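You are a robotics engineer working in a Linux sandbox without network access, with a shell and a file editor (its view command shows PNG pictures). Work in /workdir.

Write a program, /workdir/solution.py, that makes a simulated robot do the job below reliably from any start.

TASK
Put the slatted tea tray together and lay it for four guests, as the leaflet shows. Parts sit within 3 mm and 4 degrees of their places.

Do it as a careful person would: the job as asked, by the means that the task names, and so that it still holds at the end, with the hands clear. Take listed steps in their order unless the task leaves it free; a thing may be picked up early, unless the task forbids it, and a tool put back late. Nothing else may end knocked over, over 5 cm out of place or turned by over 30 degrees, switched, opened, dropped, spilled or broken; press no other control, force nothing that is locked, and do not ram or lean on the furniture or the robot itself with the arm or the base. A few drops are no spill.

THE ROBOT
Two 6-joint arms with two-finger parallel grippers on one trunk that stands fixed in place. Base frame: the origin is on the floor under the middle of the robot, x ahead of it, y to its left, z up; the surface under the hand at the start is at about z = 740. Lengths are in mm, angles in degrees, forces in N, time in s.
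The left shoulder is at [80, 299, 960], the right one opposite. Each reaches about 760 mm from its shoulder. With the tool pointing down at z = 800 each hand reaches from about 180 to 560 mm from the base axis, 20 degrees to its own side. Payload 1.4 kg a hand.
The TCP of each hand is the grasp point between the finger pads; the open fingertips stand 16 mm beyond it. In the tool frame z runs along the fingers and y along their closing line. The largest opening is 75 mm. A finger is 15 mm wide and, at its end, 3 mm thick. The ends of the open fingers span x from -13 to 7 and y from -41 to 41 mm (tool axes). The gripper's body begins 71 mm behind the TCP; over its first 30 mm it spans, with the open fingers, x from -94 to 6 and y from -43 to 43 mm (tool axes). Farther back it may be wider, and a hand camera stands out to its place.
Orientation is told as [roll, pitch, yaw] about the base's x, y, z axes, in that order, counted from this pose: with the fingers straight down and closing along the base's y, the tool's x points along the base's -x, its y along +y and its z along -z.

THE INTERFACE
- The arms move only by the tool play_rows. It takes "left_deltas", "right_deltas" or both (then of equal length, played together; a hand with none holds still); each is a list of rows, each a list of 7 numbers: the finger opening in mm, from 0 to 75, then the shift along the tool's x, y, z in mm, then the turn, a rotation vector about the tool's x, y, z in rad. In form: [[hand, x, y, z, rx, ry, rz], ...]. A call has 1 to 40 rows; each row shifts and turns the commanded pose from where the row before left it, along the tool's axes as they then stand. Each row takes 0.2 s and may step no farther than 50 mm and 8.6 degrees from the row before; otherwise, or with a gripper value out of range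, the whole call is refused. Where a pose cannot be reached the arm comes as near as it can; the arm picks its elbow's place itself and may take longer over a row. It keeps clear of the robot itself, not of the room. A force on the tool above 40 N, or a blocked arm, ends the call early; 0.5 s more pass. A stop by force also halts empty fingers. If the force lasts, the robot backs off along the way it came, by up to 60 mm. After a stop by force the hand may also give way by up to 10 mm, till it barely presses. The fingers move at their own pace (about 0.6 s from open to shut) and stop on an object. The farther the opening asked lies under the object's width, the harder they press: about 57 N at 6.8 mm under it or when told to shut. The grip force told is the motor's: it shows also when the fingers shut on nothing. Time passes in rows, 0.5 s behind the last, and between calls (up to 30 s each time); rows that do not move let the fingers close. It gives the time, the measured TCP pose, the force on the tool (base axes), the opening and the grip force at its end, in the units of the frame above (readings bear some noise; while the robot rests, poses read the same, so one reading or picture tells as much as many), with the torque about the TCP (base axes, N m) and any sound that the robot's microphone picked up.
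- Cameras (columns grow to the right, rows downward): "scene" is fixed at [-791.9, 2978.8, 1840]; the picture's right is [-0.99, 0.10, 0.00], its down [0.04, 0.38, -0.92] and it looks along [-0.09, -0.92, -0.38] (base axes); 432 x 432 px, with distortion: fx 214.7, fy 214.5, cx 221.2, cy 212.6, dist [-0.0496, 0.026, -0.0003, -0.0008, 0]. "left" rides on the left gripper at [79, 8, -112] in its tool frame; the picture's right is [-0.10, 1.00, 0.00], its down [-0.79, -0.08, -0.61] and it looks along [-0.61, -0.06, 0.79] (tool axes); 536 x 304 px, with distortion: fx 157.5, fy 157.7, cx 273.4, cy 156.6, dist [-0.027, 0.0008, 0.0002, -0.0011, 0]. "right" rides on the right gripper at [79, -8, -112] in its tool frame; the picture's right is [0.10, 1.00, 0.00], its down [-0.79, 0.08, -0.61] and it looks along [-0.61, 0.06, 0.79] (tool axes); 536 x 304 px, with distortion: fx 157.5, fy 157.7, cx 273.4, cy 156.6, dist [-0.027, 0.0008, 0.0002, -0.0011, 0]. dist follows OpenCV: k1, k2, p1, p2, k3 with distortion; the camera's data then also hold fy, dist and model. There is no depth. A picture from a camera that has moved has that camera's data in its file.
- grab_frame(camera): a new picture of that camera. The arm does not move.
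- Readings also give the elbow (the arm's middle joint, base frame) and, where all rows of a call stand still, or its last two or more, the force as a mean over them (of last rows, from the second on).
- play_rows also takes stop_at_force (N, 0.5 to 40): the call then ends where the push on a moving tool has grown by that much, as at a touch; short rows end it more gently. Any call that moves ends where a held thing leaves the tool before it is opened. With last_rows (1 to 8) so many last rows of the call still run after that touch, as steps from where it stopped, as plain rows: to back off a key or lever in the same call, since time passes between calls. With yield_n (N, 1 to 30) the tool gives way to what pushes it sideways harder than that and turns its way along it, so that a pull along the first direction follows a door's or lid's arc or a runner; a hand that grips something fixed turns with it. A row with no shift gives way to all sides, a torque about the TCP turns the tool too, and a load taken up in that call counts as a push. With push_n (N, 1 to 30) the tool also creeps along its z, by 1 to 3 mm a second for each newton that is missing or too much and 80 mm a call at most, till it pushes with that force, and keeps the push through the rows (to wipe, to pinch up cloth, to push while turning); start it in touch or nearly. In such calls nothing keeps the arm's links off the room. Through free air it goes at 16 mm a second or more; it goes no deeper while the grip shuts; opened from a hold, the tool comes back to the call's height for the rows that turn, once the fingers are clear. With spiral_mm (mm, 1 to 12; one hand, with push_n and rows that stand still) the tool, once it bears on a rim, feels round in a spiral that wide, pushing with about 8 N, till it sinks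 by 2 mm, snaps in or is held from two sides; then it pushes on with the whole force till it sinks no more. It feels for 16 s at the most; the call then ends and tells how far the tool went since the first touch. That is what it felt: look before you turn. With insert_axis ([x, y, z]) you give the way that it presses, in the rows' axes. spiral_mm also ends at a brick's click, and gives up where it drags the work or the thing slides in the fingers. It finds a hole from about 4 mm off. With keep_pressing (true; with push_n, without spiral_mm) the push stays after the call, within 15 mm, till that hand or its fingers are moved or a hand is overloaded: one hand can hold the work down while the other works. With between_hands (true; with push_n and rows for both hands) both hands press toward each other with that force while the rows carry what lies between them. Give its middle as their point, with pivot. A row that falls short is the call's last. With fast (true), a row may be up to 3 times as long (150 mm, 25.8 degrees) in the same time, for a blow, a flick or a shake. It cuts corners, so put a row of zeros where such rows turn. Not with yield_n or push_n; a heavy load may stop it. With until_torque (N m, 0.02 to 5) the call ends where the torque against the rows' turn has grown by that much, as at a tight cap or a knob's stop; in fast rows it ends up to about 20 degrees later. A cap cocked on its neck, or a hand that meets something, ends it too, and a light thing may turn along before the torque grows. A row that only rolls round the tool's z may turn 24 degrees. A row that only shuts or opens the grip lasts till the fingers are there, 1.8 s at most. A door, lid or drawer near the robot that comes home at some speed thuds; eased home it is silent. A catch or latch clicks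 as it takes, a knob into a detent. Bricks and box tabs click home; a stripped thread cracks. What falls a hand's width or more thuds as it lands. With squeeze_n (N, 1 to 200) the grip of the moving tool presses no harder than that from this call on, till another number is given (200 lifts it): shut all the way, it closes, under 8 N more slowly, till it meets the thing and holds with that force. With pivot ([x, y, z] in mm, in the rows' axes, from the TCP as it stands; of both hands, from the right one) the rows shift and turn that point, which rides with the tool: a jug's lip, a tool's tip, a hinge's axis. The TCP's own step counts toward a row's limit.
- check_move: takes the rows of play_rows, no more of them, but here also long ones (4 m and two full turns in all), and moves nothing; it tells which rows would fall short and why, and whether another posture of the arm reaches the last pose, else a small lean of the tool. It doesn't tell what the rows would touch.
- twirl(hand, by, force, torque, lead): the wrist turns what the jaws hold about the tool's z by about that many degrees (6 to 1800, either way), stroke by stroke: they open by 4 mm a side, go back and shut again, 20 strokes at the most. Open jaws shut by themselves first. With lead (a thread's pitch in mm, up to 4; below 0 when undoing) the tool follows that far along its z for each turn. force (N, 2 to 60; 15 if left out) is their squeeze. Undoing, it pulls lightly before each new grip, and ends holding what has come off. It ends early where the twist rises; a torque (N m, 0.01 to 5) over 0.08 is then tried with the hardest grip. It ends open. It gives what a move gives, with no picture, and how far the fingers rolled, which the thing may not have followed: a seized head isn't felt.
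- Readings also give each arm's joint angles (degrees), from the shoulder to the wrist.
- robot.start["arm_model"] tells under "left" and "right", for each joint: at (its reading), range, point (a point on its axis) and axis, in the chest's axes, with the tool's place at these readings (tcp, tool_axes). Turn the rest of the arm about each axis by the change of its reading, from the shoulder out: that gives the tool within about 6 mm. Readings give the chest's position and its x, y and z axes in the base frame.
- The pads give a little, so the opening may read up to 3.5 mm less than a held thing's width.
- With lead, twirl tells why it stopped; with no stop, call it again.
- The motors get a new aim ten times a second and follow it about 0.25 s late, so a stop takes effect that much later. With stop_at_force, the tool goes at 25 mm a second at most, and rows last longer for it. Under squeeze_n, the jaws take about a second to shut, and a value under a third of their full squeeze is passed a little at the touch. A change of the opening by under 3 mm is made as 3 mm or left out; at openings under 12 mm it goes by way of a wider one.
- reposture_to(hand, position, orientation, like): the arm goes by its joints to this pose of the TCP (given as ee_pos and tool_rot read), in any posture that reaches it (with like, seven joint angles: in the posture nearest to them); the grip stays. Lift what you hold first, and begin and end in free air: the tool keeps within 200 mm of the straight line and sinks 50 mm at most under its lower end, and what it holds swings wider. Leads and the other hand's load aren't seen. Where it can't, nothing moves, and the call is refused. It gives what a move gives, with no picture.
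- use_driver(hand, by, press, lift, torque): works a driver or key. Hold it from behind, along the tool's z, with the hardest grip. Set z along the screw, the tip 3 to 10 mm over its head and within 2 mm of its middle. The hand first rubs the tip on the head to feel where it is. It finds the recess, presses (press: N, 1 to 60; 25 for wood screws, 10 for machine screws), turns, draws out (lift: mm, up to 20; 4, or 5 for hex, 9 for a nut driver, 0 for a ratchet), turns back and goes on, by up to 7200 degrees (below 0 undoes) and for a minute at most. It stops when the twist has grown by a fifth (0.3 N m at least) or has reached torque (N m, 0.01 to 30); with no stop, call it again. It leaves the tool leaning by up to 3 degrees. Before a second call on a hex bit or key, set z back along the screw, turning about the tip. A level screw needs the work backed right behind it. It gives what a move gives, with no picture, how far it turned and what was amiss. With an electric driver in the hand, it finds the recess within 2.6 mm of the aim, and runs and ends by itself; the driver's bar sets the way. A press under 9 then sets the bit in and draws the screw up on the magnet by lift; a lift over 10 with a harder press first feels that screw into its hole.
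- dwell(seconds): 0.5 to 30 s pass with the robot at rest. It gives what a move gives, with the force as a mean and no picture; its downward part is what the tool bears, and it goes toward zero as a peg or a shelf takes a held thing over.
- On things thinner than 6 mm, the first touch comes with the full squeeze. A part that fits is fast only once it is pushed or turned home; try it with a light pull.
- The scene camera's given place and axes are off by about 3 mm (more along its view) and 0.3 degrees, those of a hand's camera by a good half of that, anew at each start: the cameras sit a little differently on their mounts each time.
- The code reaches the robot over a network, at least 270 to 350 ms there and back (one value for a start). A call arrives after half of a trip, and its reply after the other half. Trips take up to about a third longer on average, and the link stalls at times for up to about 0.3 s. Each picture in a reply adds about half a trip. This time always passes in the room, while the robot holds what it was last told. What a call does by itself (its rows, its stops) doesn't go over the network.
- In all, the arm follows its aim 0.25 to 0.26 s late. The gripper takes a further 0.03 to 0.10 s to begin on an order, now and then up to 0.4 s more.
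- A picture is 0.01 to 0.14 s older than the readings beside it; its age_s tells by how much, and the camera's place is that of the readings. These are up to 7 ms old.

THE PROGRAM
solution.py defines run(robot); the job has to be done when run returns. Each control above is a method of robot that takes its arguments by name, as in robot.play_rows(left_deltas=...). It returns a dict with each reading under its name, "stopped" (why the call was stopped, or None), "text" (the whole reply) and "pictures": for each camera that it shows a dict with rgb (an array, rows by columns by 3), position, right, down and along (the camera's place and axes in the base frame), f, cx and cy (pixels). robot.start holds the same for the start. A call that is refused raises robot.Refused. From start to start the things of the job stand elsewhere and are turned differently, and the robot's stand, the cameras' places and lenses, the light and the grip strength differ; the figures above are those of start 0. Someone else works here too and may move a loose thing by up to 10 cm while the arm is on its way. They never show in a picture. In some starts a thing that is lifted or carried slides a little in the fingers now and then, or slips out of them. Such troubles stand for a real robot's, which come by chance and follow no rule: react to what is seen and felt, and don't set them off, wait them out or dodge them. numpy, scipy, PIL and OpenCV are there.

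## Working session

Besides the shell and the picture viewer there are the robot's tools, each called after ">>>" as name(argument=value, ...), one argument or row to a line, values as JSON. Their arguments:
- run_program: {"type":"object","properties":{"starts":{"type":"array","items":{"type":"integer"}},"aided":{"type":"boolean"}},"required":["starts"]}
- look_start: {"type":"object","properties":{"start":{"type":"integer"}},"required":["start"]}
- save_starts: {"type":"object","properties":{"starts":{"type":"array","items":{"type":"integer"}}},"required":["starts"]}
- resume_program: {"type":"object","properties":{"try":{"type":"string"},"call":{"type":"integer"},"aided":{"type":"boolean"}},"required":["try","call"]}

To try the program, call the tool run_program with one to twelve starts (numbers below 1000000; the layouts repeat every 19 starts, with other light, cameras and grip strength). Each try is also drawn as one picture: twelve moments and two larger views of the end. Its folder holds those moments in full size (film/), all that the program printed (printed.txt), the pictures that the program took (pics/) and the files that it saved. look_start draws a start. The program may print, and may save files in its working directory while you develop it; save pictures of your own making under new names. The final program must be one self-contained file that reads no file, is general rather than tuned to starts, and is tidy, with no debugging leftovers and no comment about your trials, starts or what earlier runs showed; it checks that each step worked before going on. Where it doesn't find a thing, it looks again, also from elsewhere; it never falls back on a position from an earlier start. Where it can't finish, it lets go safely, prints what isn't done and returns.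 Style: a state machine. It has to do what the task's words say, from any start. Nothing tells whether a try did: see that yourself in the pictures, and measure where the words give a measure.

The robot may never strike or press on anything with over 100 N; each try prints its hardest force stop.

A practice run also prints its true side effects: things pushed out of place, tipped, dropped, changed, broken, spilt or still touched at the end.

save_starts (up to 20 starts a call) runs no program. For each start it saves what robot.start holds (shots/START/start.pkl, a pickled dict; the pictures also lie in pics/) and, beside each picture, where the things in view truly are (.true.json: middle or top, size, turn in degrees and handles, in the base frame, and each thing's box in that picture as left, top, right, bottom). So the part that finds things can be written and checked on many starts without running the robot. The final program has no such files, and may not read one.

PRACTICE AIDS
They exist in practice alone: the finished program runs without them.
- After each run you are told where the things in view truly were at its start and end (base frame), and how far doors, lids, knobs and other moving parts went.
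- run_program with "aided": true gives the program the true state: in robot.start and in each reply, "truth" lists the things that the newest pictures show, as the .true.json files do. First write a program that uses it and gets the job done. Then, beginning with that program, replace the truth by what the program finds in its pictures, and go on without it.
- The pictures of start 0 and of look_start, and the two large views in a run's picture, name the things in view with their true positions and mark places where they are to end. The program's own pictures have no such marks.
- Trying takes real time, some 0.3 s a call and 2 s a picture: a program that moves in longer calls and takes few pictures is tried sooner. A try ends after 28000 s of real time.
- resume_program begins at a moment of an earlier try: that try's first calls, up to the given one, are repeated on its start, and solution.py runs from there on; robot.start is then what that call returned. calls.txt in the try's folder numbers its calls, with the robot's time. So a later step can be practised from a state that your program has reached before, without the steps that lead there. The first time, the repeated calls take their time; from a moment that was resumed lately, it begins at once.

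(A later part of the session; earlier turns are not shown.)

```bash
cd /workdir; cat src/e_world.py
```

```text
# ------------------------------------------------------------------------------------------------------------- world

SEATED = np.array([0, 0, 0.2, 0.15, 0.15, 0])
LOOSE = np.array([6, 6, 2.5, 4, 4, 6.0])
MAP_CORNER, MAP_SIZE, CELL = np.array([0.0, -1100.0]), np.array([1100, 2200]), 10


def carry_over(T):
    """Turns a small motion of a frame into that of a frame which sits at T in it."""
    back = T[:3, :3].T
    return np.block([[back, -np.radians(back @ np.cross(np.eye(3), T[:3, 3]))], [np.zeros((3, 3)), back]])


class Part:
    """A part lies on the table (no parent), sits on another part, or is in a hand."""

    def __init__(self, shape, slot):
        self.shape, self.slot = shape, slot
        self.parent, self.local = None, None
        self.hits = self.misses = 0
        self.in_view = False

    @property
    def pose(self):
        return self.local if self.parent is None else self.parent.pose @ self.local

    @property
    def lost(self):
        return self.local is None or self.misses > 0


class World:
    """A Kalman filter over the arms' errors and the parts' poses, and a map of where the table is bare."""

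    def __init__(self, hands):
        n = len(ARM_ERRORS)
        self.hands = hands
        for i, hand in enumerate(hands):
            hand.slot, hand.parent = slice(n * i, n * i + n), None
        shapes = [shape for shape in SHAPES for _ in range(shape.count)]
        self.parts = [Part(shape, slice(2 * n + 6 * i, 2 * n + 6 * i + 6)) for i, shape in enumerate(shapes)]
        self.covariance = np.diag(np.r_[ARM_ERRORS, ARM_ERRORS, np.zeros(6 * len(shapes))] ** 2)
        self.frame = self.parts[0]
        cells = (np.moveaxis(np.indices(MAP_SIZE // CELL), 0, -1) + 0.5) * CELL + MAP_CORNER
        self.cells = np.dstack([cells, np.full(cells.shape[:2], TABLE)])
        self.bare, self.white = np.zeros((2, *cells.shape[:2]), int)

    def of(self, shape):
        return [part for part in self.parts if part.shape is shape]

    def known(self):
        return [part for part in self.parts if part.local is not None]

    # ---- the filter

    def motion(self, thing):
        """How a part or a hand moves, in its own axes, per unit of the filter's state."""
        J = np.zeros((6, len(self.covariance)))
        if isinstance(thing, Hand):
            J[:, thing.slot] = thing.sensitivity()
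        elif thing is not None:
            J = carry_over(thing.local) @ self.motion(thing.parent)
            J[:, thing.slot] += np.eye(6)
        return J

    def relative_motion(self, parts, hand):
        back, own = inverse(hand.pose), self.motion(hand)
        return np.vstack([self.motion(part) - carry_over(back @ part.pose) @ own for part in parts])

    def blur(self, part, spread):
        self.covariance[part.slot, part.slot] += np.diag(np.broadcast_to(spread, 6) ** 2.0)

    def forget(self, part, axes, spread):
        rows = np.arange(part.slot.start, part.slot.stop)[axes]
        self.covariance[rows, :] = self.covariance[:, rows] = 0
        self.covariance[rows, rows] = np.square(spread)

    def attach(self, part, parent):
        """Let a part move with another parent from now on."""
        local = part.pose if parent is None else inverse(parent.pose) @ part.pose
        change = np.eye(len(self.covariance))
        change[part.slot] = self.motion(part) - carry_over(local) @ self.motion(parent)
        self.covariance = change @ self.covariance @ change.T
        part.parent, part.local = parent, local

    def seat(self, part, height):
        """Take it that a part stands upright at this height over its parent."""
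        part.local = flat(*part.local[:2, 3], height, heading(part.local))
        self.forget(part, [2, 3, 4], SEATED[2:5])

    def age(self, hand):
        """An arm's wandering error fades and renews itself as the arm moves."""
        if hand.travelled:
            kept, rows = np.exp(-0.03 - hand.travelled / 40), np.arange(hand.slot.start, hand.slot.stop)[WANDER]
            self.covariance[rows, :] *= kept
            self.covariance[:, rows] *= kept
            self.covariance[rows, rows] += (1 - kept ** 2) * ARM_ERRORS[WANDER] ** 2
            hand.errors[WANDER] *= kept
            hand.travelled = 0.0

    def absorb(self, hand, pairs):
        """Update the filter by sightings of parts."""
        parts, n = [part for part, _ in pairs], 6 * len(pairs)
        information, pull = np.zeros((n, n)), np.zeros(n)
        for i, (part, s) in enumerate(pairs):
            ray, own = np.r_[s.eye, 0, 0, 0], slice(6 * i, 6 * i + 6)
            bias = np.diag(np.r_[[length(s.eye) / 900] * 3, [min(1.0, 20 / max(part.shape.half))] * 3] ** 2)
            damping = np.linalg.inv(np.eye(6) + s.information @ (bias + np.outer(ray, ray) * part.shape.scale_doubt ** 2))
            information[own, own], pull[own] = damping @ s.information, damping @ s.pull
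        x = np.zeros(len(self.covariance))
        for _ in range(3):
            A, back = self.relative_motion(parts, hand), inverse(hand.camera)
            miss = np.concatenate([difference(s.seen, back @ part.pose) for part, s in pairs])
            gain = self.covariance @ A.T @ np.linalg.inv(np.eye(n) + information @ A @ self.covariance @ A.T)
            step = gain @ (pull + information @ (A @ x - miss)) - x
            x += step
            for other in self.hands:
                other.errors += step[other.slot]
            for part in self.known():
                part.local = part.local @ nudge(step[part.slot])
        self.covariance -= gain @ information @ A @ self.covariance
        self.covariance = (self.covariance + self.covariance.T) / 2

    # ---- looking

    def look(self, hand, shot=None):
        """Take a picture, follow the known parts in it, and search it for the lost ones."""
        picture = hand.picture(shot)
        self.age(hand)
        for part in self.known():
            part.in_view = False
            self.blur(part, (0.3, 0.3, 0.3, 0.5, 0.5, 0.5) if part.parent is hand else (0.04, 0.04, 0, 0, 0, 0.03))
        self.track(hand, picture)
        for shapes in ((SLAT, PAN, FRAME), (TEAPOT, PITCHER, SIEVE, CUP, LID)):
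            self.search(hand, picture, shapes)
        self.map_table(hand, picture)
        return picture

    def scene(self, hand, but=()):
        back = inverse(hand.camera)
        return [(part.shape, back @ part.pose) for part in self.known() if part not in but and not part.lost]

    def fit(self, hand, picture, parts, extra=0.0):
        A, back = self.relative_motion(parts, hand), inverse(hand.camera)
        covariance = A @ self.covariance @ A.T + np.diag(np.resize(SEATED * 2 + 0.25 + extra, len(A)) ** 2)
        return align(picture, [(part.shape, back @ part.pose) for part in parts], covariance, self.scene(hand, parts))

    def track(self, hand, picture):
        back = inverse(hand.camera)
        middles = {part: (back @ part.pose)[:3, 3] for part in self.known()}
        parts = [part for part, at in middles.items() if length(at) < 330 + 5 * max(part.shape.half) and length(at) < 750
                 and at[2] > 0.3 * length(at) - max(part.shape.half)]
        if not parts:
            return
        pairs = list(zip(parts, self.fit(hand, picture, parts)))
        good = [(part, s) for part, s in pairs if s.good and (not part.lost or s.share > 0.3)]
        if good:
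            self.absorb(hand, good)
        for part, s in pairs:
            if (part, s) not in good and s.amount > 10 and s.share > 0.25:
                s, = self.fit(hand, picture, [part], LOOSE)
                if s.good and s.support > 0.5 and s.agreement > 0.7:
                    self.blur(part, LOOSE)
                    self.absorb(hand, [(part, s)])
                    good.append((part, s))
                elif s.share > 0.4 and s.amount > 14 and part.parent is not hand:
                    part.misses += 1
        for part, s in good:
            part.hits, part.misses, part.in_view, part.sighting = part.hits + 1, 0, True, s

    def expected(self, hand, picture):
        """For each colour, the pixels that the parts which are not lost account for."""
        masks = {colour: np.zeros_like(picture.blind) for colour in picture.colours}
        for shape, seen in self.scene(hand):
            if shape is FRAME:
                solid = np.vstack([rectangle(*FRAME.half, z, DARK, 0, 20)[:, POINT] for z in (0, FRAME.height)])
            else:
                solid = np.vstack([shape.skin[::7], shape.skin[::7] * (1, 1, 0)])
            for colour, mask in masks.items():
                if colour in (COLOUR[shape.contrast], "wood") or shape is SLAT:
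                    picture.paint(mask, apply(seen, solid), int(shape is not SLAT or colour in ("yellow", "wood")))
        return {colour: cv2.dilate(mask, np.ones((7, 7), np.uint8)) > 0 for colour, mask in masks.items()}

    def guesses(self, hand, picture, shape, patches):
        """Poses at which a shape might make the patches of its colour."""
        camera = hand.camera
        _, labels, stats, _ = cv2.connectedComponentsWithStats(patches)
        for label in np.flatnonzero(stats[1:, cv2.CC_STAT_AREA] > 25) + 1:
            patch = (labels == label).astype(np.uint8)
            rays = picture.rays(cv2.findContours(patch, cv2.RETR_EXTERNAL, cv2.CHAIN_APPROX_NONE)[0][0][:, 0]) @ camera[:3, :3].T
            if rays[:, 2].max() > -0.2:
                continue
            for level in self.levels(shape, camera[:3, 3], rays.mean(0)):
                ground = camera[:3, 3] + rays * (level + shape.waist - camera[2, 3]) / rays[:, 2:]
                (x, y), sides, angle = cv2.minAreaRect(ground[:, :2].astype(np.float32))
                short, long = np.array(sorted(sides)) / 2 / sorted(shape.half)
                if not (0.45 < long < 2.6 and 0.5 < short < 2.0) or length(np.array([x, y]) - camera[:2, 3]) > 620:
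                    continue
                if shape.period == 180:
                    yaws = [angle + 90 * ((sides[0] > sides[1]) != (shape.half[0] > shape.half[1]))]
                else:
                    yaws = np.arange(0, 360, 30) if shape.period else [0.0]
                    depth = cv2.distanceTransform(np.pad(patch, 1), cv2.DIST_L2, 5)[1:-1, 1:-1]
                    ray = camera[:3, :3] @ picture.rays(np.argwhere(depth > 0.8 * depth.max()).mean(0)[None, ::-1])[0]
                    x, y, _ = camera[:3, 3] + ray * (level + shape.waist - camera[2, 3]) / ray[2]
                yield [flat(x, y, level, yaw) for yaw in yaws]

    def levels(self, shape, eye, ray):
        """The heights at which a part seen along this ray may stand."""
        if shape is not FRAME and self.frame.local is not None:
            spot = apply(inverse(self.frame.pose), (eye + ray * (TABLE + FRAME.height + shape.waist - eye[2]) / ray[2])[None])[0]
            if (np.abs(spot[:2]) < np.array(FRAME.half) + 10).all():
                return TABLE, TABLE + FRAME.floor + 1, TABLE + FRAME.ledge_top, TABLE + FRAME.height
        return TABLE,

    def search(self, hand, picture, shapes):
        shapes = [shape for shape in shapes if any(part.lost and part.parent is not hand for part in self.of(shape))]
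        if not shapes:
            return
        expected, back, others, found = self.expected(hand, picture), inverse(hand.camera), self.scene(hand), []
        own = self.motion(hand)
        for shape in shapes:
            colour = COLOUR[shape.contrast]
            patches = (picture.colours[colour] & ~expected[colour] & (picture.blind == 0)).astype(np.uint8)
            patches = cv2.morphologyEx(cv2.morphologyEx(patches, cv2.MORPH_CLOSE, np.ones((2, 2))), cv2.MORPH_OPEN, np.ones((3, 3)))
            for guesses in self.guesses(hand, picture, shape, patches):
                A = carry_over(inverse(hand.pose) @ guesses[0]) @ own
                doubt = np.sqrt(np.diag(A @ self.covariance @ A.T)).clip(0, 15)
                spread = np.diag(np.r_[9, 9, doubt[2] + 0.5, doubt[3:5] + 0.3, 4 if shape.period == 180 else 12] ** 2)
                tries = [align(picture, [(shape, back @ guess)], spread, others)[0] for guess in guesses]
                s = max(tries, key=lambda s: s.agreement * s.amount ** 0.1)
                if s.good and s.share > 0.55 and s.agreement > 0.72 and s.inside > 0.55 and s.outside < 0.35:
                    found.append((s, guesses[0][2, 3]))
        pairs = []
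        for s, level in sorted(found, key=lambda f: -f[0].agreement):
            at = hand.camera @ s.fitted
            gaps = {part: length(part.pose[:2, 3] - at[:2, 3]) for part in self.known()}
            free = [part for part in self.of(s.shape) if part.lost and part.parent is not hand]
            if not free or any(gap < 25 and not part.lost and part.shape.period != 180 or gap < 20 and not part.lost
                               and part.shape is s.shape for part, gap in gaps.items()):
                continue
            part = min(free, key=lambda p: gaps.get(p, 150))
            part.parent, part.local = None, flat(*at[:2, 3], level, heading(at))
            self.forget(part, np.arange(6), SEATED + (60, 60, 0, 0, 0, 15) if level == TABLE else LOOSE * (10, 10, 2, 1, 1, 2))
            part.hits, part.misses, part.in_view, part.sighting = 1, 0, True, s
            pairs.append((part, s))
        if pairs:
            self.absorb(hand, pairs)

    def map_table(self, hand, picture):
        """Count, for each cell of the table, how often it showed bare wood or something white and unknown."""
        if sum(part.in_view for part in self.known()) < 3:
            return
        Q = apply(inverse(hand.camera), self.cells.reshape(-1, 3))
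        pixels = picture.project(Q)
        clear = picture.shows(Q) & (length(Q) < min(800, 3.3 * (hand.camera[2, 3] - TABLE)))
        clear &= ~picture.lookup(self.expected(hand, picture)["wood"], pixels)
        wood = cv2.erode(cv2.medianBlur(picture.colours["wood"].astype(np.uint8), 5), np.ones((3, 3))) > 0
        self.bare += (clear & picture.lookup(wood, pixels)).reshape(self.bare.shape)
        self.white += (clear & picture.lookup(picture.colours["grey"] & (picture.light > 1.2), pixels)).reshape(self.bare.shape)
```

```bash
cd /workdir; cat dev/lib.py dev/replay.py dev/pin.py dev/tomo.py dev/sh.py; cat dev/exlib.py solution.py | head -150; cat list_truth.py
```

```text
import sys,pickle,glob,json,time
for _f in sorted(glob.glob('/workdir/src/[a-y]_*.py')): exec(compile(open(_f).read(),_f,'exec'))
np.set_printoptions(linewidth=220,suppress=True,precision=2)
NAME={'clay teapot':TEAPOT,'clay teapot lid':LID,'tasting cup':CUP,'tea pitcher':PITCHER,'tea sieve':SIEVE,'slat':SLAT,'drip pan':PAN,'tea tray frame':FRAME}
def layout(s):
    th={}
    for c in ['scene','left','right']:
        for t in json.load(open(f'/workdir/shots/{s}/pics/000_{c}.true.json'))['things']: th[(t['name'],tuple(t['centre']))]=t
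    return list(th.values())
def canvas(pic,sc=3): return cv2.resize((255*np.clip(pic.rgb/230,0,1)**.75).astype(np.uint8)[:,:,::-1],None,fx=sc,fy=sc,interpolation=cv2.INTER_CUBIC)
def dots(im,uv,col,sc=3):
    for u in uv: cv2.circle(im,tuple(((u+.5)*sc*8-4).astype(int)),9,col,-1,cv2.LINE_AA,3)
def overlay(im,s,col=None,sc=3): dots(im,s.pixels+s.normals*(s.jacobian@difference(s.seen,getattr(s,'fitted',s.seen)))[:,None],col or((0,255,0) if s.good else (0,0,255)),sc)
# run the world model over an exploration log
from lib import *
class Fake:
    def __init__(s,st): s.start=st
def report(W,truth):
    E=[];pairs=[]
    for p in W.known():
        ts=[t for t in truth if NAME.get(t['name']) is p.shape]
        if not ts: continue
        t=min(ts,key=lambda t:length(np.array(t['centre'][:2])-p.pose[:2,3]));pairs.append((p,t))
    A=np.array([p.pose[:2,3] for p,t in pairs]);B=np.array([t['centre'][:2] for p,t in pairs]);a,b=A-A.mean(0),B-B.mean(0);th=np.degrees(np.arctan2((a[:,0]*b[:,1]-a[:,1]*b[:,0]).sum(),(a*b).sum()));r=a@turn(2,th)[:2,:2].T-b
    return f'gauge {(A.mean(0)-B.mean(0)).round(0)} {th:.1f} '+' '.join(f"{p.shape.name[:3]}{'!' if p.lost else ''}:{length(e):.1f}"+(f"/{wrap(heading(p.pose)+th-t['yaw'],p.shape.period):.0f}" if p.shape.period else '') for (p,t),e in zip(pairs,r))
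def draw(W,pic,hand):
    im=canvas(pic)
    for p in W.known():
        s=Sighting(p.shape,inverse(hand.camera)@p.pose);s.trace(pic,[(a,inverse(b)) for a,b in W.scene(hand,[p])]);dots(im,s.pixels,(0,255,0) if p.in_view else (0,0,255) if p.lost else (255,128,0))
    return np.ascontiguousarray(im[::-1,::-1])
if __name__=='__main__':
    run=sys.argv[1];s=int(run.split('start')[1]);L=pickle.load(open(f'runs/{run}/log.pkl','rb'));st=pickle.load(open(f'shots/{s%19}/start.pkl','rb'));H={k:Hand(Fake(st),k) for k in('left','right')};W=World(list(H.values()));show=[int(a) for a in sys.argv[3:]];ims=[]
    for i,l in enumerate(L[:int(sys.argv[2])]):
        h=H[l['side']];q=h.q;h.read(l['read']);h.passed([q,h.q]);t0=time.time();pic=W.look(h,l['pic']);truth=layout(s)
        if i in show: ims.append(draw(W,pic,h))
        print(i,l['side'][0],l['tag'][:6],f'{time.time()-t0:.1f}s',len(W.known()),sum(p.in_view for p in W.parts),[p.shape.name for p in W.known() if p.lost],h.errors[WANDER].round(1),report(W,truth) if i<4 or i%12==0 else '')
    print(report(W,truth));print(H['left'].errors,H['right'].errors,sep='\n')
    if ims: cv2.imwrite('v/a.png',np.vstack(ims))
# camera poses with the parts pinned to the truth -> runs/X/cams.pkl
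from replay import *
def pinned(run,skip=(FRAME,PAN)):
    s=int(run.split('start')[1]);L=pickle.load(open(f'runs/{run}/log.pkl','rb'));st=pickle.load(open(f'shots/{s%19}/start.pkl','rb'));H={k:Hand(Fake(st),k) for k in('left','right')};W=World(list(H.values()))
    W.search=lambda *a:None;truth=layout(s)
    for l in L:
        for t in l['truth']:
            if t['name'] in NAME and NAME[t['name']].count==1: truth=[u for u in truth if u['name']!=t['name']]+[t]
            elif t['name'] in NAME and not any(u['centre']==t['centre'] for u in truth): truth.append(t)
    out=[]
    for rnd in range(2):
      for t in truth:
        if t['name'] in NAME and rnd==0:
            sh=NAME[t['name']];p=[p for p in W.of(sh) if p.local is None]
            if not p: continue
            p=p[0];p.local=flat(*t['centre'][:2],740,t['yaw']);W.forget(p,np.arange(6),SEATED+([.01,.01,0,0,0,.01] if sh is FRAME else [.3,.3,0,0,0,.3] if sh.period==180 or sh is SIEVE or sh is LID else [1.5,1.5,0,0,0,2]))
      for i,l in enumerate(L):
        if l['tag'] in('grip','self','self2','leaf'): continue
        h=H[l['side']];q=h.q;h.read(l['read']);h.passed([q,h.q]);pic=h.picture(l['pic']);W.age(h)
        back=inverse(h.camera);parts=[p for p in W.known() if p.shape not in skip and length((back@p.pose)[:3,3])<600 and (back@p.pose)[2,3]>0]
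        good=[(p,s) for p,s in zip(parts,W.fit(h,pic,parts)) if s.good] if parts else []
        if good: W.absorb(h,good)
        if rnd:
            A=W.relative_motion([W.frame],h);C=W.motion(h);out.append(dict(i=i,cam=h.camera,pic=pic,n=len(good),sd=np.sqrt(np.diag(C@W.covariance@C.T)),good=[(p.shape.name,p.pose) for p,s in good],scene=[(p.shape.name,p.pose) for p in W.known()]))
    return out,W
if __name__=='__main__':
  for run in ['004_start12','005_start6','005_start11','005_start17']:
    out,W=pinned(run,() if len(sys.argv)>1 else (FRAME,PAN));pickle.dump([dict(o,pic=o['pic'].__dict__) for o in out],open(f'runs/{run}/cams.pkl','wb'));print(run,len(out),np.median([o['sd'] for o in out],0),W.hands[0].errors)
from lib import *
BY={s.name:s for s in SHAPES}
def cams(runs=('004_start12','005_start6','005_start11','005_start17')):
    for run in runs:
        for o in pickle.load(open(f'/workdir/runs/{run}/cams.pkl','rb')):
            p=Picture.__new__(Picture);p.__dict__=o['pic'];o['pic']=p;o['run']=run;yield o
def section(name,axis,ur,zr,span,S=4):
    U,Z=np.meshgrid(np.arange(*ur,1/S),np.arange(zr[1],zr[0],-1/S));acc=np.zeros(U.shape);cnt=np.zeros(U.shape)+1e-6
    for o in C:
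        if o['n']<3: continue
        T=[T for n,T in o['scene'] if n==name][0];seen=inverse(o['cam'])@T;pic=o['pic']
        for sg in(-1,1):
            for t0 in np.arange(-span,span,25):
                P=np.stack([U*0+t0+12,sg*U,Z] if axis==1 else [sg*U,U*0+t0+12,Z],-1);Q=apply(seen,P.reshape(-1,3));k=Q[[0,-1,U.shape[1]-1,-U.shape[1]]]
                if not pic.shows(k).all() or length(k).mean()>300: continue
                im=0
                for d in(-9,-3,3,9): im=im+cv2.remap(pic.rgb,pic.project(Q+d*seen[:3,1-axis]).reshape(*U.shape,2).astype(np.float32),None,cv2.INTER_CUBIC)/4
                im=np.log(np.maximum(im,0)+15);im=np.dstack([im.mean(2),3*(im[...,0]-im[...,1]),2*(im[...,2]-im[...,1])]);g=np.sqrt((cv2.Sobel(im,-1,1,0)**2+cv2.Sobel(im,-1,0,1)**2).sum(2))/8*S
                acc+=np.minimum(g,.5);cnt+=1
    a=acc/cnt;a=(a-a.min())/(a.max()-a.min());im=cv2.resize(cv2.applyColorMap((a*255).astype(np.uint8),cv2.COLORMAP_INFERNO),None,fx=3,fy=3)
    for u in range(ur[0],ur[1],5): X=(u-ur[0])*S*3;cv2.line(im,(X,0),(X,2000),(90,90,90));cv2.putText(im,str(u),(X+2,12),0,.45,(0,255,0))
    for z in range(zr[0],zr[1],5): Y=(zr[1]-z)*S*3;cv2.line(im,(0,Y),(2000,Y),(90,90,90));cv2.putText(im,str(z),(2,Y-2),0,.45,(0,255,0))
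    print(name,axis,cnt.max());return im
if __name__=='__main__':
    C=list(cams())
    cv2.imwrite('v/a.png',np.hstack([section('frame',1,(60,95),(-5,55),100),section('frame',0,(110,145),(-5,55),62),section('drip pan',1,(55,75),(-5,55),87),section('drip pan',0,(105,125),(-5,55),50),section('drip pan',1,(-10,10),(-5,55),25)]))
# shape fitting on single objects in logged pictures
import sys,pickle,glob
exec(open('/workdir/src/a_geometry.py').read()+open('/workdir/src/b_shapes.py').read())
sys.path.insert(0,'/workdir/dev');import vis0
NAME={'clay teapot':TEAPOT,'clay teapot lid':LID,'tasting cup':CUP,'tea pitcher':PITCHER,'tea sieve':SIEVE,'slat':SLAT,'drip pan':PAN,'tea tray frame':FRAME}
def asdict(E,T): return dict(P=apply(T,E[:,:3]),T=E[:,3:6]@T[:3,:3].T,O=E[:,6:9]@T[:3,:3].T,W=E[:,9:12])
def vis(sh,T,v):
    eye=apply(inverse(T),v.c[None])[0];E=sh.outline(eye);E=E[~hidden(sh,E[:,:3],eye,-.7)];return E[v.free(apply(T,E[:,:3]))]
def fit(sh,T,v,sd):
    T0=T;best=[]
    E=vis(sh,T,v)
    if len(E)<12: return None
    D=asdict(E,T);uv,n=v.normals(D);sm=cv2.GaussianBlur(v.img,(0,0),1.2);gx=cv2.Sobel(sm,-1,1,0)/8;gy=cv2.Sobel(sm,-1,0,1)/8
    g=np.arange(-24,24.1,1);G=np.stack(np.meshgrid(g,g),-1).reshape(-1,1,2);u=(uv+G).astype(np.float32)
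    r=-((cv2.remap(gx,u[...,0],u[...,1],1)*D['W']).sum(2)*n[:,0]+(cv2.remap(gy,u[...,0],u[...,1],1)*D['W']).sum(2)*n[:,1])
    s=G[np.clip(r,-2,6).sum(1).argmax(),0];mid=T[:3,3]+[0,0,sh.height/2];a,b=unit(v.ray([v.proj(mid),v.proj(mid)+s]));Rr=Rotation.from_rotvec(np.cross(a,b)).as_matrix()
    T=pose(v.c)@pose(R=Rr)@pose(-v.c)@T;T0=T
    for rng in (5,4,3,3,2,2,2,2):
        E=vis(sh,T,v)
        if len(E)<12: return None
        D=asdict(E,T);uv,n,off,st=v.measure(D,rng);G=vis0.jac(v,D['P'],n)@T[:3,:3];J=np.c_[G,np.cross(E[:,:3],G)*np.pi/180];x=np.zeros(6);d0=difference(T0,T)
        for k in range(3):
            r=off-J@x;w=(st>0)/(1+(r/(rng/3))**2)**1.5;H=J.T@(J*w[:,None])+np.diag(1/np.array(sd)**2);x=np.linalg.solve(H,J.T@(w*off)-d0/np.array(sd)**2)
        T=T@nudge(x)
    return T,E,(off-J@x)/length(G),st
def crop(v,sh,T,E,S=400,k=.62):
    mid=T[:3,3]+T[:3,2]*sh.height/2;u=v.proj(mid);h=(max(2*sh.half[0],2*sh.half[1],sh.height)*k+6)*157.5/((mid-v.c)@v.R[:,2]);s=S/2/h;A=np.array([[-s,0,S/2+s*u[0]],[0,-s,S/2+s*u[1]]])
    im=cv2.warpAffine((255*np.clip(v.img/230,0,1)**.75).astype(np.uint8)[:,:,::-1],A,(S,S),flags=cv2.INTER_CUBIC)
    for p in v.proj(apply(T,E[:,:3])): cv2.circle(im,tuple(((A@np.r_[p,1])*8).astype(int)),11,(0,255,0) if sh!=PITCHER else (0,0,255),-1,cv2.LINE_AA,3)
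    return im
def samples(name,runs=('005_start11','005_start6','005_start17')):
    for run in runs:
        L=pickle.load(open(f'/workdir/runs/{run}/log.pkl','rb'));P={o['i']:o for o in pickle.load(open(f'/workdir/runs/{run}/poses.pkl','rb'))}
        for i,l in enumerate(L):
            if l['tag']!=name: continue
            s=l['side'];v=vis0.View(l['pic'],s,l['read'][s+'_grip_width']);Rt=vis0.rpy2R(l['read'][s+'_tool_rot']);p=np.array(l['read'][s+'_ee_pos'])
            good=[o for j,o in P.items() if L[j]['side']==s and o['inl']>.7 and o['n']>150]
            dr=np.median([vis0.rpy2R(L[o['i']]['read'][s+'_tool_rot']).T@o['dr'] for o in good],0);D=vis0.rotv(Rt@dr);v.R=D@v.R;v.c=p+D@(v.c-p)+np.median([o['dp'] for o in good],0)
            ts=[t for t in l['truth'] if t['name']==name]
            if not ts: continue
            t=min(ts,key=lambda t:length(np.array(t['centre'])-v.c));yield run,i,v,flat(*t['centre'][:2],740,t['yaw'])
if __name__=='__main__':
    name=sys.argv[1];sh=NAME[name];out=[]
    for run,i,v,T in samples(name):
        o=fit(sh,T,v,[8,8,8,1.5,1.5,2])
        if o is None: continue
        e=unit(v.c-o[0][:3,3]);out.append((np.degrees(np.arcsin(e[2])),run,i,v,o))
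    out.sort(key=lambda a:a[0]);ims=[]
    for k in [int(a) for a in sys.argv[2:]]:
        el,run,i,v,o=out[k];im=crop(v,sh,o[0],o[1],450);cv2.putText(im,f'{k} {run[9:]}/{i} el{el:.0f}',(3,15),0,.5,(0,255,255));ims.append(im)
    print(len(out));cv2.imwrite(f'/workdir/v/s_{sh.name}.png',np.hstack(ims))
LOG=[];MOV=[]
class Arm:
    def __init__(s,robot,side):
        s.r=robot;s.side=side
        st=robot.start;s.o=st
        s.p=np.array(st[side+'_ee_pos'],float);s.R=rpy2R(st[side+'_tool_rot']);s.g=75
    def rows(s,p,R,g=None,step=40,ang=7):
        g=s.g if g is None else g
        q0=ik(s.side,s.p,s.R)[0];q1=ik(s.side,p,R)[0]
        n=1
        while True:
            P=[(s.p,s.R)]+[fk(s.side,q0+(q1-q0)*i/n) for i in range(1,n)]+[(p,R)]
            rows=[[float(g)]+(a[1].T@(b[0]-a[0])).tolist()+Rot.from_matrix(a[1].T@b[1]).as_rotvec().tolist() for a,b in zip(P,P[1:])]
            r=np.array(rows)
            if np.linalg.norm(r[:,1:4],axis=1).max()<=step and np.degrees(np.linalg.norm(r[:,4:],axis=1).max())<=ang: break
            n+=1
        s.p=np.array(p,float);s.R=R;s.g=g
        return rows
    def ok(s,p,R,m=3): return ik(s.side,np.array(p,float),R)[1]>m
    def go(s,p,R,g=None,tag='',still=1,step=40,**k):
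        if np.shape(R)==(3,): R=rpy2R(R)
        if not s.ok(p,R,0.5): print('skip',np.round(p),R2rpy(R).round()); return None
        rows=s.rows(np.array(p,float),R,g,step)
        rows+=[[s.g,0,0,0,0,0,0]]*still
        o=s.r.play_rows(**{s.side+'_deltas':rows},**k)
        s.o=o
        MOV.append(dict(side=s.side,tag=tag,cmd=(s.p,s.R),g=s.g,t=o['time'],stopped=o['stopped'],read={k:v for k,v in o.items() if k.startswith(s.side+'_')}))
        if o['stopped']: print(s.side,'cmd',np.round(s.p,1),'got',o[s.side+'_ee_pos'],o[s.side+'_tool_rot'],o['stopped'])
        return o
    def pic(s,tag='',other=None):
        o=s.r.grab_frame(camera=s.side)
        LOG.append(dict(side=s.side,tag=tag,pic=o['pictures'][s.side],truth=o.get('truth'),read={k:v for k,v in s.o.items() if k.startswith(('left_','right_'))},cmd=(s.p,s.R),mov=len(MOV)-1))
        for t in o.get('truth') or []:
            if not any(u['name']==t['name'] and u['centre']==t['centre'] for u in TR): TR.append(t)
        return o
    def shot(s,p,R,tag='',g=None):
        if s.go(p,R,g,tag): return s.pic(tag)
    def az(s,p): return np.degrees(np.arctan2(p[1]-300*SIGN[s.side],p[0]-60))
    def tilted(s,p,yaw,t0=0,t1=50):
        a=s.az(p)
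        for t in range(t0,t1+1,3):
            R=rax(2,a)@rax(1,-t)@rax(2,yaw)@R0
            if s.ok(p,R,8): return R
TR=[]
def find(name): return [t for t in TR if t['name']==name]
def save(): pickle.dump(LOG,open('log.pkl','wb'));pickle.dump(MOV,open('mov.pkl','wb'))
import numpy as np, pickle, time
from scipy.spatial.transform import Rotation as Rot
R0=np.diag([-1.,1.,-1.])
SIGN={'left':1,'right':-1}
L1,L2,L3,BEND,TOOL=264.,252.24,74.2,13.72,np.array([44.,0,166.1])
QMIN=np.array([-148,-88,2,-88,2,-118.]);QMAX=np.array([173,118,175,88,178,118.])
def rax(i,deg):
    a=np.radians(deg);c,s=np.cos(a),np.sin(a);R=np.zeros(np.shape(a)+(3,3));j,k=(i+1)%3,(i+2)%3
    R[...,i,i]=1;R[...,j,j]=c;R[...,k,k]=c;R[...,k,j]=s;R[...,j,k]=-s
    return R
def rpy2R(r): return rax(2,r[2])@rax(1,r[1])@rax(0,r[0])@R0
def R2rpy(R): return Rot.from_matrix(R@R0.T).as_euler('xyz',degrees=True)
def fk(side,q):
    s=SIGN[side];A=rax(2,-s*q[0]);a,b=np.radians([q[1],q[1]+q[2]-BEND]);B=A@rax(1,q[1]+q[2]+q[3]-180)
    W=np.array([60,300*s,960])+A@[20+L1*np.sin(a)+L2*np.sin(b),0,L1*np.cos(a)+L2*np.cos(b)]-L3*B[:,2]
    R=B@rax(0,s*(q[4]-90))@rax(2,s*q[5])@R0
    return W+R@TOOL,R
def ik(side,p,R):
    s=SIGN[side];W=p-R@TOOL-[60,300*s,960];az=np.degrees(np.arctan2(W[...,1],W[...,0]))
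    M=rax(2,-az)@R@R0;c=np.arctan2(M[...,0,2],M[...,2,2]);u=-np.arcsin(np.clip(M[...,1,2],-1,1));v=np.arctan2(M[...,1,0],M[...,1,1])
    r=np.hypot(W[...,0],W[...,1])+L3*np.sin(c)-20;z=W[...,2]+L3*np.cos(c);d=np.hypot(r,z)
    e=np.arccos(np.clip((d*d-L1*L1-L2*L2)/(2*L1*L2),-1,1));a=np.arctan2(r,z)-np.arctan2(L2*np.sin(e),L1+L2*np.cos(e))
    a,e,c,u,v=map(np.degrees,(a,e,c,u,v))
    q=np.stack([-s*az,a,e+BEND,c+180-a-e-BEND,90+s*u,s*v],-1)
    return q,np.minimum(L1+L2-d,np.minimum(q-QMIN,QMAX-q).min(-1))
LOG=[];MOV=[]
class Arm:
    def __init__(s,robot,side):
        s.r=robot;s.side=side
        st=robot.start;s.o=st
        s.p=np.array(st[side+'_ee_pos'],float);s.R=rpy2R(st[side+'_tool_rot']);s.g=75
    def rows(s,p,R,g=None,step=40,ang=7):
        g=s.g if g is None else g
        q0=ik(s.side,s.p,s.R)[0];q1=ik(s.side,p,R)[0]
        n=1
        while True:
            P=[(s.p,s.R)]+[fk(s.side,q0+(q1-q0)*i/n) for i in range(1,n)]+[(p,R)]
            rows=[[float(g)]+(a[1].T@(b[0]-a[0])).tolist()+Rot.from_matrix(a[1].T@b[1]).as_rotvec().tolist() for a,b in zip(P,P[1:])]
            r=np.array(rows)
            if np.linalg.norm(r[:,1:4],axis=1).max()<=step and np.degrees(np.linalg.norm(r[:,4:],axis=1).max())<=ang: break
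            n+=1
        s.p=np.array(p,float);s.R=R;s.g=g
        return rows
    def ok(s,p,R,m=3): return ik(s.side,np.array(p,float),R)[1]>m
    def go(s,p,R,g=None,tag='',still=1,step=40,**k):
        if np.shape(R)==(3,): R=rpy2R(R)
        if not s.ok(p,R,0.5): print('skip',np.round(p),R2rpy(R).round()); return None
        rows=s.rows(np.array(p,float),R,g,step)
        rows+=[[s.g,0,0,0,0,0,0]]*still
        o=s.r.play_rows(**{s.side+'_deltas':rows},**k)
        s.o=o
        MOV.append(dict(side=s.side,tag=tag,cmd=(s.p,s.R),g=s.g,t=o['time'],stopped=o['stopped'],read={k:v for k,v in o.items() if k.startswith(s.side+'_')}))
        if o['stopped']: print(s.side,'cmd',np.round(s.p,1),'got',o[s.side+'_ee_pos'],o[s.side+'_tool_rot'],o['stopped'])
        return o
    def pic(s,tag='',other=None):
        o=s.r.grab_frame(camera=s.side)
        LOG.append(dict(side=s.side,tag=tag,pic=o['pictures'][s.side],truth=o.get('truth'),read={k:v for k,v in s.o.items() if k.startswith(('left_','right_'))},cmd=(s.p,s.R),mov=len(MOV)-1))
        for t in o.get('truth') or []:
            if not any(u['name']==t['name'] and u['centre']==t['centre'] for u in TR): TR.append(t)
        return o
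    def shot(s,p,R,tag='',g=None):
        if s.go(p,R,g,tag): return s.pic(tag)
    def az(s,p): return np.degrees(np.arctan2(p[1]-300*SIGN[s.side],p[0]-60))
    def tilted(s,p,yaw,t0=0,t1=50):
        a=s.az(p)
        for t in range(t0,t1+1,3):
            R=rax(2,a)@rax(1,-t)@rax(2,yaw)@R0
            if s.ok(p,R,8): return R
TR=[]
def find(name): return [t for t in TR if t['name']==name]
def save(): pickle.dump(LOG,open('log.pkl','wb'));pickle.dump(MOV,open('mov.pkl','wb'))
def run(robot):
    TR.extend(robot.start['truth'])
    L,Rr=Arm(robot,'left'),Arm(robot,'right')
    print(robot.check_move(left_deltas=[[75,0,0,10,0,0,0]])['text'])
    print(robot.check_move(left_deltas=[[75,-600,0,10,0,0,0]])['text'])
    Rr.go([330,-210,1060],[0,-70,75])
    for p,r,g in [([340,10,930],[0,0,0],75),([340,10,930],[0,0,0],30),([340,10,930],[0,0,0],0),([340,-20,930],[0,0,-45],30),([340,-20,930],[0,0,-90],75),([340,-20,930],[0,0,-90],30),([340,-20,930],[0,0,-90],0),([340,0,930],[0,0,45],75),([340,10,930],[0,0,0],75)]:
        if L.go(p,r,g,still=4): Rr.o=L.o;Rr.pic('grip');L.pic('self')
    Rr.go([330,-300,1000],[0,-30,30])
    L.go([300,300,1000],[0,-50,0])
    for g in [75,65,55,45,35,25,15,5,0]:
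        L.go(L.p,L.R,g,still=4);L.pic('self2');print(g,L.o['left_grip_width'])
    Rr.go([400,-300,1000],[0,-60,0])
    for g in [75,65,55,45,35,25,15,5,0]:
        Rr.go(Rr.p,Rr.R,g,still=4);Rr.pic('self2')
    o=robot.reposture_to(hand='right',position=[400,-400,900],orientation=[0,0,0]);print(o['text'])
    Rr.p=np.array([400,-400,900.]);Rr.R=R0
    Rr.go([400,-60,860],R0,20)
    for z in [800,780,770,765,760,756,752,748,744,740,735,730,740,750,760,770,780]:
        o=Rr.go([400,-60,z],R0,20,still=2);print(z,o['right_ee_pos'],o['right_tool_rot'],o['right_force'])
        if z in(780,760,748,730):Rr.pic('touch')
    o=robot.play_rows(right_deltas=[[20,0,0,5,0,0,0]]*12,stop_at_force=5);print(o['text'])
    for k in range(3):
        o=robot.play_rows(right_deltas=[[20,0,0,0,0,0,0]]*2);print(o['right_ee_pos'],o['right_tool_rot'],o['right_force'])
    o=robot.play_rows(right_deltas=[[20,0,0,-20,0,0,0]]*2);print(o['right_ee_pos'],o['right_tool_rot'],o['right_force'])
    save()
import json,glob,pickle
for s in range(19):
    th={}
    for c in ['scene','left','right']:
        for t in json.load(open(f'shots/{s}/pics/000_{c}.true.json'))['things']:
            th[(t['name'],tuple(t['centre']))]=t
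    d=pickle.load(open(f'shots/{s}/start.pkl','rb'))
    print('==',s,d['left_ee_pos'],d['right_ee_pos'],d['chest position'],d['pictures']['scene']['position'], d['pictures']['left']['f'],d['pictures']['left']['rgb'].shape)
    for k,t in sorted(th.items()):
        print('   ',t['name'],t['centre'],t['size'],t['yaw'],{a:b for a,b in t.items() if a not in('name','centre','size','yaw','box','foot_top_z','tilt')} or '')
```

View /workdir/start0/pics/000_scene.png

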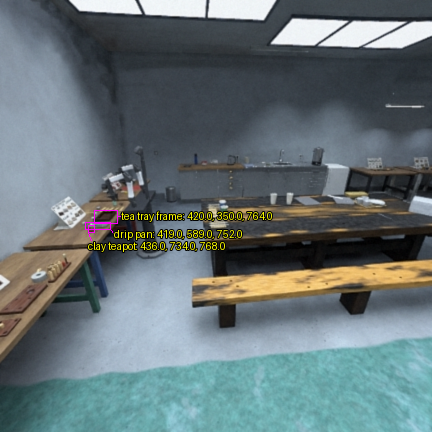

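```bash
cd /workdir; ls v; ls runs/005_start17 runs/005_start17/pics | head -40; /usr/bin/env python3 list_truth.py | head -80
```

```text
a.png
b.png
c1.png
c2.png
c3.png
c4.png
c5.png
c6.png
c_clay_teapot.png
c_clay_teapot_lid.png
c_tasting_cup.png
c_tea_pitcher.png
c_tea_sieve.png
leaf.npy
m0.png
m12.png
m16.png
m4.png
m8.png
s_cup.png
s_lid.png
s_pitcher.png
s_sieve.png
s_teapot.png
runs/005_start17:
calls.txt
cams.pkl
film
film.png
log.pkl
mov.pkl
pics
poses.pkl
printed.txt
solution.py

runs/005_start17/pics:
000_left.json
000_left.png
000_right.json
000_right.png
000_scene.json
000_scene.png
002_left.json
002_left.png
004_right.json
004_right.png
007_left.json
007_left.png
009_left.json
009_left.png
012_left.json
012_left.png
014_left.json
014_left.png
017_left.json
017_left.png
019_left.json
019_left.png
022_left.json
022_left.png
024_left.json
024_left.png
027_left.json
== 0 [274.5, 284.7, 966.2] [315.3, -351.5, 988.1] [0.0, 0.2, 960.1] [-791.9 2978.8 1840. ] 157.5 (304, 536, 3)
    clay teapot [436.0, 734.0, 768.0] [113.0, 57.0, 57.0] -87.0 
    clay teapot lid [361.0, 767.0, 754.0] [42.0, 42.0, 29.0] -117.0 
    drip pan [419.0, 589.0, 752.0] [234.0, 134.0, 25.0] 2.0 
    jasmine [475.0, -690.0, 758.0] [46.0, 46.0, 36.0] -65.0 
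    slat [314.0, 63.0, 746.0] [30.0, 158.0, 12.0] 3.0 
    slat [388.0, 90.0, 746.0] [30.0, 158.0, 12.0] -7.0 
    slat [459.0, 75.0, 746.0] [30.0, 158.0, 12.0] -7.0 
    slat [515.0, 99.0, 746.0] [30.0, 158.0, 12.0] 0.0 
    slat [571.0, 60.0, 746.0] [30.0, 158.0, 12.0] -4.0 
    slat [737.0, 167.0, 746.0] [30.0, 158.0, 12.0] 94.0 
    tasting cup [554.0, 397.0, 756.0] [48.0, 47.0, 32.0] 27.0 
    tasting cup [591.0, 239.0, 756.0] [48.0, 47.0, 32.0] 106.0 
    tasting cup [596.0, 541.0, 756.0] [48.0, 47.0, 32.0] -177.0 
    tea pitcher [465.0, -101.0, 773.0] [57.0, 56.0, 66.0] 40.0 
    tea sieve [374.0, -110.0, 753.0] [58.0, 58.0, 26.0] -77.0 
    tea tray frame [420.0, 350.0, 764.0] [272.0, 176.0, 48.0] -90.0 
== 1 [234.7, 355.5, 965.7] [317.3, -347.3, 964.2] [0.0, -0.1, 960.1] [-2518.9  3751.1  2141.8] 157.5 (304, 536, 3)
    clay teapot [318.0, 859.0, 768.0] [113.0, 57.0, 57.0] -161.0 
    clay teapot lid [448.0, 744.0, 754.0] [42.0, 42.0, 29.0] 41.0 
    drip pan [339.0, 600.0, 752.0] [234.0, 134.0, 25.0] -2.0 
    slat [231.0, 61.0, 746.0] [30.0, 158.0, 12.0] -6.0 
    slat [298.0, 110.0, 746.0] [30.0, 158.0, 12.0] -1.0 
    slat [352.0, 71.0, 746.0] [30.0, 158.0, 12.0] 5.0 
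    slat [413.0, 79.0, 746.0] [30.0, 158.0, 12.0] -2.0 
    slat [464.0, 75.0, 746.0] [30.0, 158.0, 12.0] 0.0 
    slat [522.0, 92.0, 746.0] [30.0, 158.0, 12.0] 175.0 
    tasting cup [487.0, 309.0, 756.0] [48.0, 47.0, 32.0] -19.0 
    tasting cup [497.0, 227.0, 756.0] [48.0, 47.0, 32.0] 38.0 
    tasting cup [505.0, 387.0, 756.0] [48.0, 47.0, 32.0] 121.0 
    tasting cup [515.0, 544.0, 756.0] [48.0, 47.0, 32.0] 67.0 
    tea pitcher [545.0, -111.0, 773.0] [57.0, 56.0, 66.0] -35.0 
    tea sieve [330.0, -109.0, 753.0] [58.0, 58.0, 26.0] 169.0 
    tea tray frame [320.0, 350.0, 764.0] [272.0, 176.0, 48.0] -90.0 
== 2 [277.7, 281.6, 966.2] [311.9, -359.3, 961.7] [0.1, -0.0, 960.2] [-600.8 2376.  2164.9] 157.5 (304, 536, 3)
    clay teapot [462.0, 853.0, 768.0] [113.0, 57.0, 57.0] -55.0 
    clay teapot lid [547.0, 677.0, 754.0] [42.0, 42.0, 29.0] -93.0 
    drip pan [357.0, 591.0, 752.0] [234.0, 134.0, 25.0] 5.0 
    jasmine [425.0, -690.0, 758.0] [46.0, 46.0, 36.0] -65.0 
    slat [243.0, 313.0, 746.0] [30.0, 158.0, 12.0] 3.0 
    slat [292.0, 78.0, 746.0] [30.0, 158.0, 12.0] -15.0 
    slat [402.0, 83.0, 746.0] [30.0, 158.0, 12.0] -6.0 
    slat [462.0, 94.0, 746.0] [30.0, 158.0, 12.0] 1.0 
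    slat [526.0, 107.0, 746.0] [30.0, 158.0, 12.0] -6.0 
    slat [583.0, 84.0, 746.0] [30.0, 158.0, 12.0] 1.0 
    tasting cup [559.0, 412.0, 756.0] [48.0, 47.0, 32.0] -119.0 
    tasting cup [565.0, 609.0, 756.0] [48.0, 47.0, 32.0] -2.0 
    tasting cup [571.0, 290.0, 756.0] [48.0, 47.0, 32.0] 39.0 
    tea pitcher [472.0, -67.0, 773.0] [57.0, 56.0, 66.0] -78.0 
    tea sieve [312.0, -89.0, 753.0] [58.0, 58.0, 26.0] 176.0 
    tea tray frame [370.0, 350.0, 764.0] [272.0, 176.0, 48.0] -90.0 
== 3 [273.3, 4.3, 968.5] [360.9, -284.1, 967.8] [-0.1, -0.0, 960.0] [ 875.  2844.4 2239.3] 157.5 (304, 536, 3)
    clay teapot [802.0, 307.0, 768.0] [113.0, 57.0, 57.0] 14.0 
    clay teapot lid [694.0, 362.0, 754.0] [42.0, 42.0, 29.0] 7.0 
    drip pan [644.0, 195.0, 752.0] [234.0, 134.0, 25.0] -52.0 
    slat [209.0, -121.0, 746.0] [30.0, 158.0, 12.0] -52.0 
    slat [236.0, -198.0, 746.0] [30.0, 158.0, 12.0] -44.0 
    slat [342.0, -176.0, 746.0] [30.0, 158.0, 12.0] -47.0 
    slat [354.0, -240.0, 746.0] [30.0, 158.0, 12.0] -49.0 
    slat [423.0, -276.0, 746.0] [30.0, 158.0, 12.0] -47.0 
    slat [465.0, -411.0, 746.0] [30.0, 158.0, 12.0] 32.0 
    tasting cup [531.0, -193.0, 756.0] [48.0, 47.0, 32.0] -120.0 
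    tasting cup [593.0, -151.0, 756.0] [48.0, 47.0, 32.0] -35.0 
    tasting cup [635.0, -73.0, 756.0] [48.0, 47.0, 32.0] -37.0 
    tasting cup [699.0, 1.0, 756.0] [48.0, 47.0, 32.0] 34.0 
    tea pitcher [413.0, -466.0, 773.0] [57.0, 56.0, 66.0] -47.0 
    tea sieve [253.0, -379.0, 753.0] [58.0, 58.0, 26.0] 44.0 
    tea tray frame [474.0, 21.0, 764.0] [272.0, 176.0, 48.0] -135.0 
== 4 [300.3, 437.1, 1010.6] [270.8, 22.4, 968.2] [0.0, 0.1, 960.1] [-846.7 2473.  2314.1] 157.5 (304, 536, 3)
    clay teapot [509.0, 823.0, 768.0] [113.0, 57.0, 57.0] 29.0 
    clay teapot lid [235.0, 908.0, 754.0] [42.0, 42.0, 29.0] 101.0 
    drip pan [326.0, 629.0, 752.0] [234.0, 134.0, 25.0] 0.0 
    slat [240.0, 166.0, 746.0] [30.0, 158.0, 12.0] 2.0 
    slat [295.0, 149.0, 746.0] [30.0, 158.0, 12.0] 1.0 
    slat [357.0, 135.0, 746.0] [30.0, 158.0, 12.0] -6.0 
    slat [415.0, 149.0, 746.0] [30.0, 158.0, 12.0] 0.0 
    slat [479.0, 146.0, 746.0] [30.0, 158.0, 12.0] 2.0 
    slat [609.0, 63.0, 746.0] [30.0, 158.0, 12.0] 3.0 
    tasting cup [460.0, 365.0, 756.0] [48.0, 47.0, 32.0] -89.0 
    tasting cup [466.0, 481.0, 756.0] [48.0, 47.0, 32.0] -119.0 Traceback (most recent call last):
  File "/workdir/list_truth.py", line 10, in <module>
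    print('   ',t['name'],t['centre'],t['size'],t['yaw'],{a:b for a,b in t.items() if a not in('name','centre','size','yaw','box','foot_top_z','tilt')} or '')
    ~~~~~^^^^^^^^^^^^^^^^^^^^^^^^^^^^^^^^^^^^^^^^^^^^^^^^^^^^^^^^^^^^^^^^^^^^^^^^^^^^^^^^^^^^^^^^^^^^^^^^^^^^^^^^^^^^^^^^^^^^^^^^^^^^^^^^^^^^^^^^^^^^^^^^^^^^^
BrokenPipeError: [Errno 32] Broken pipe
```

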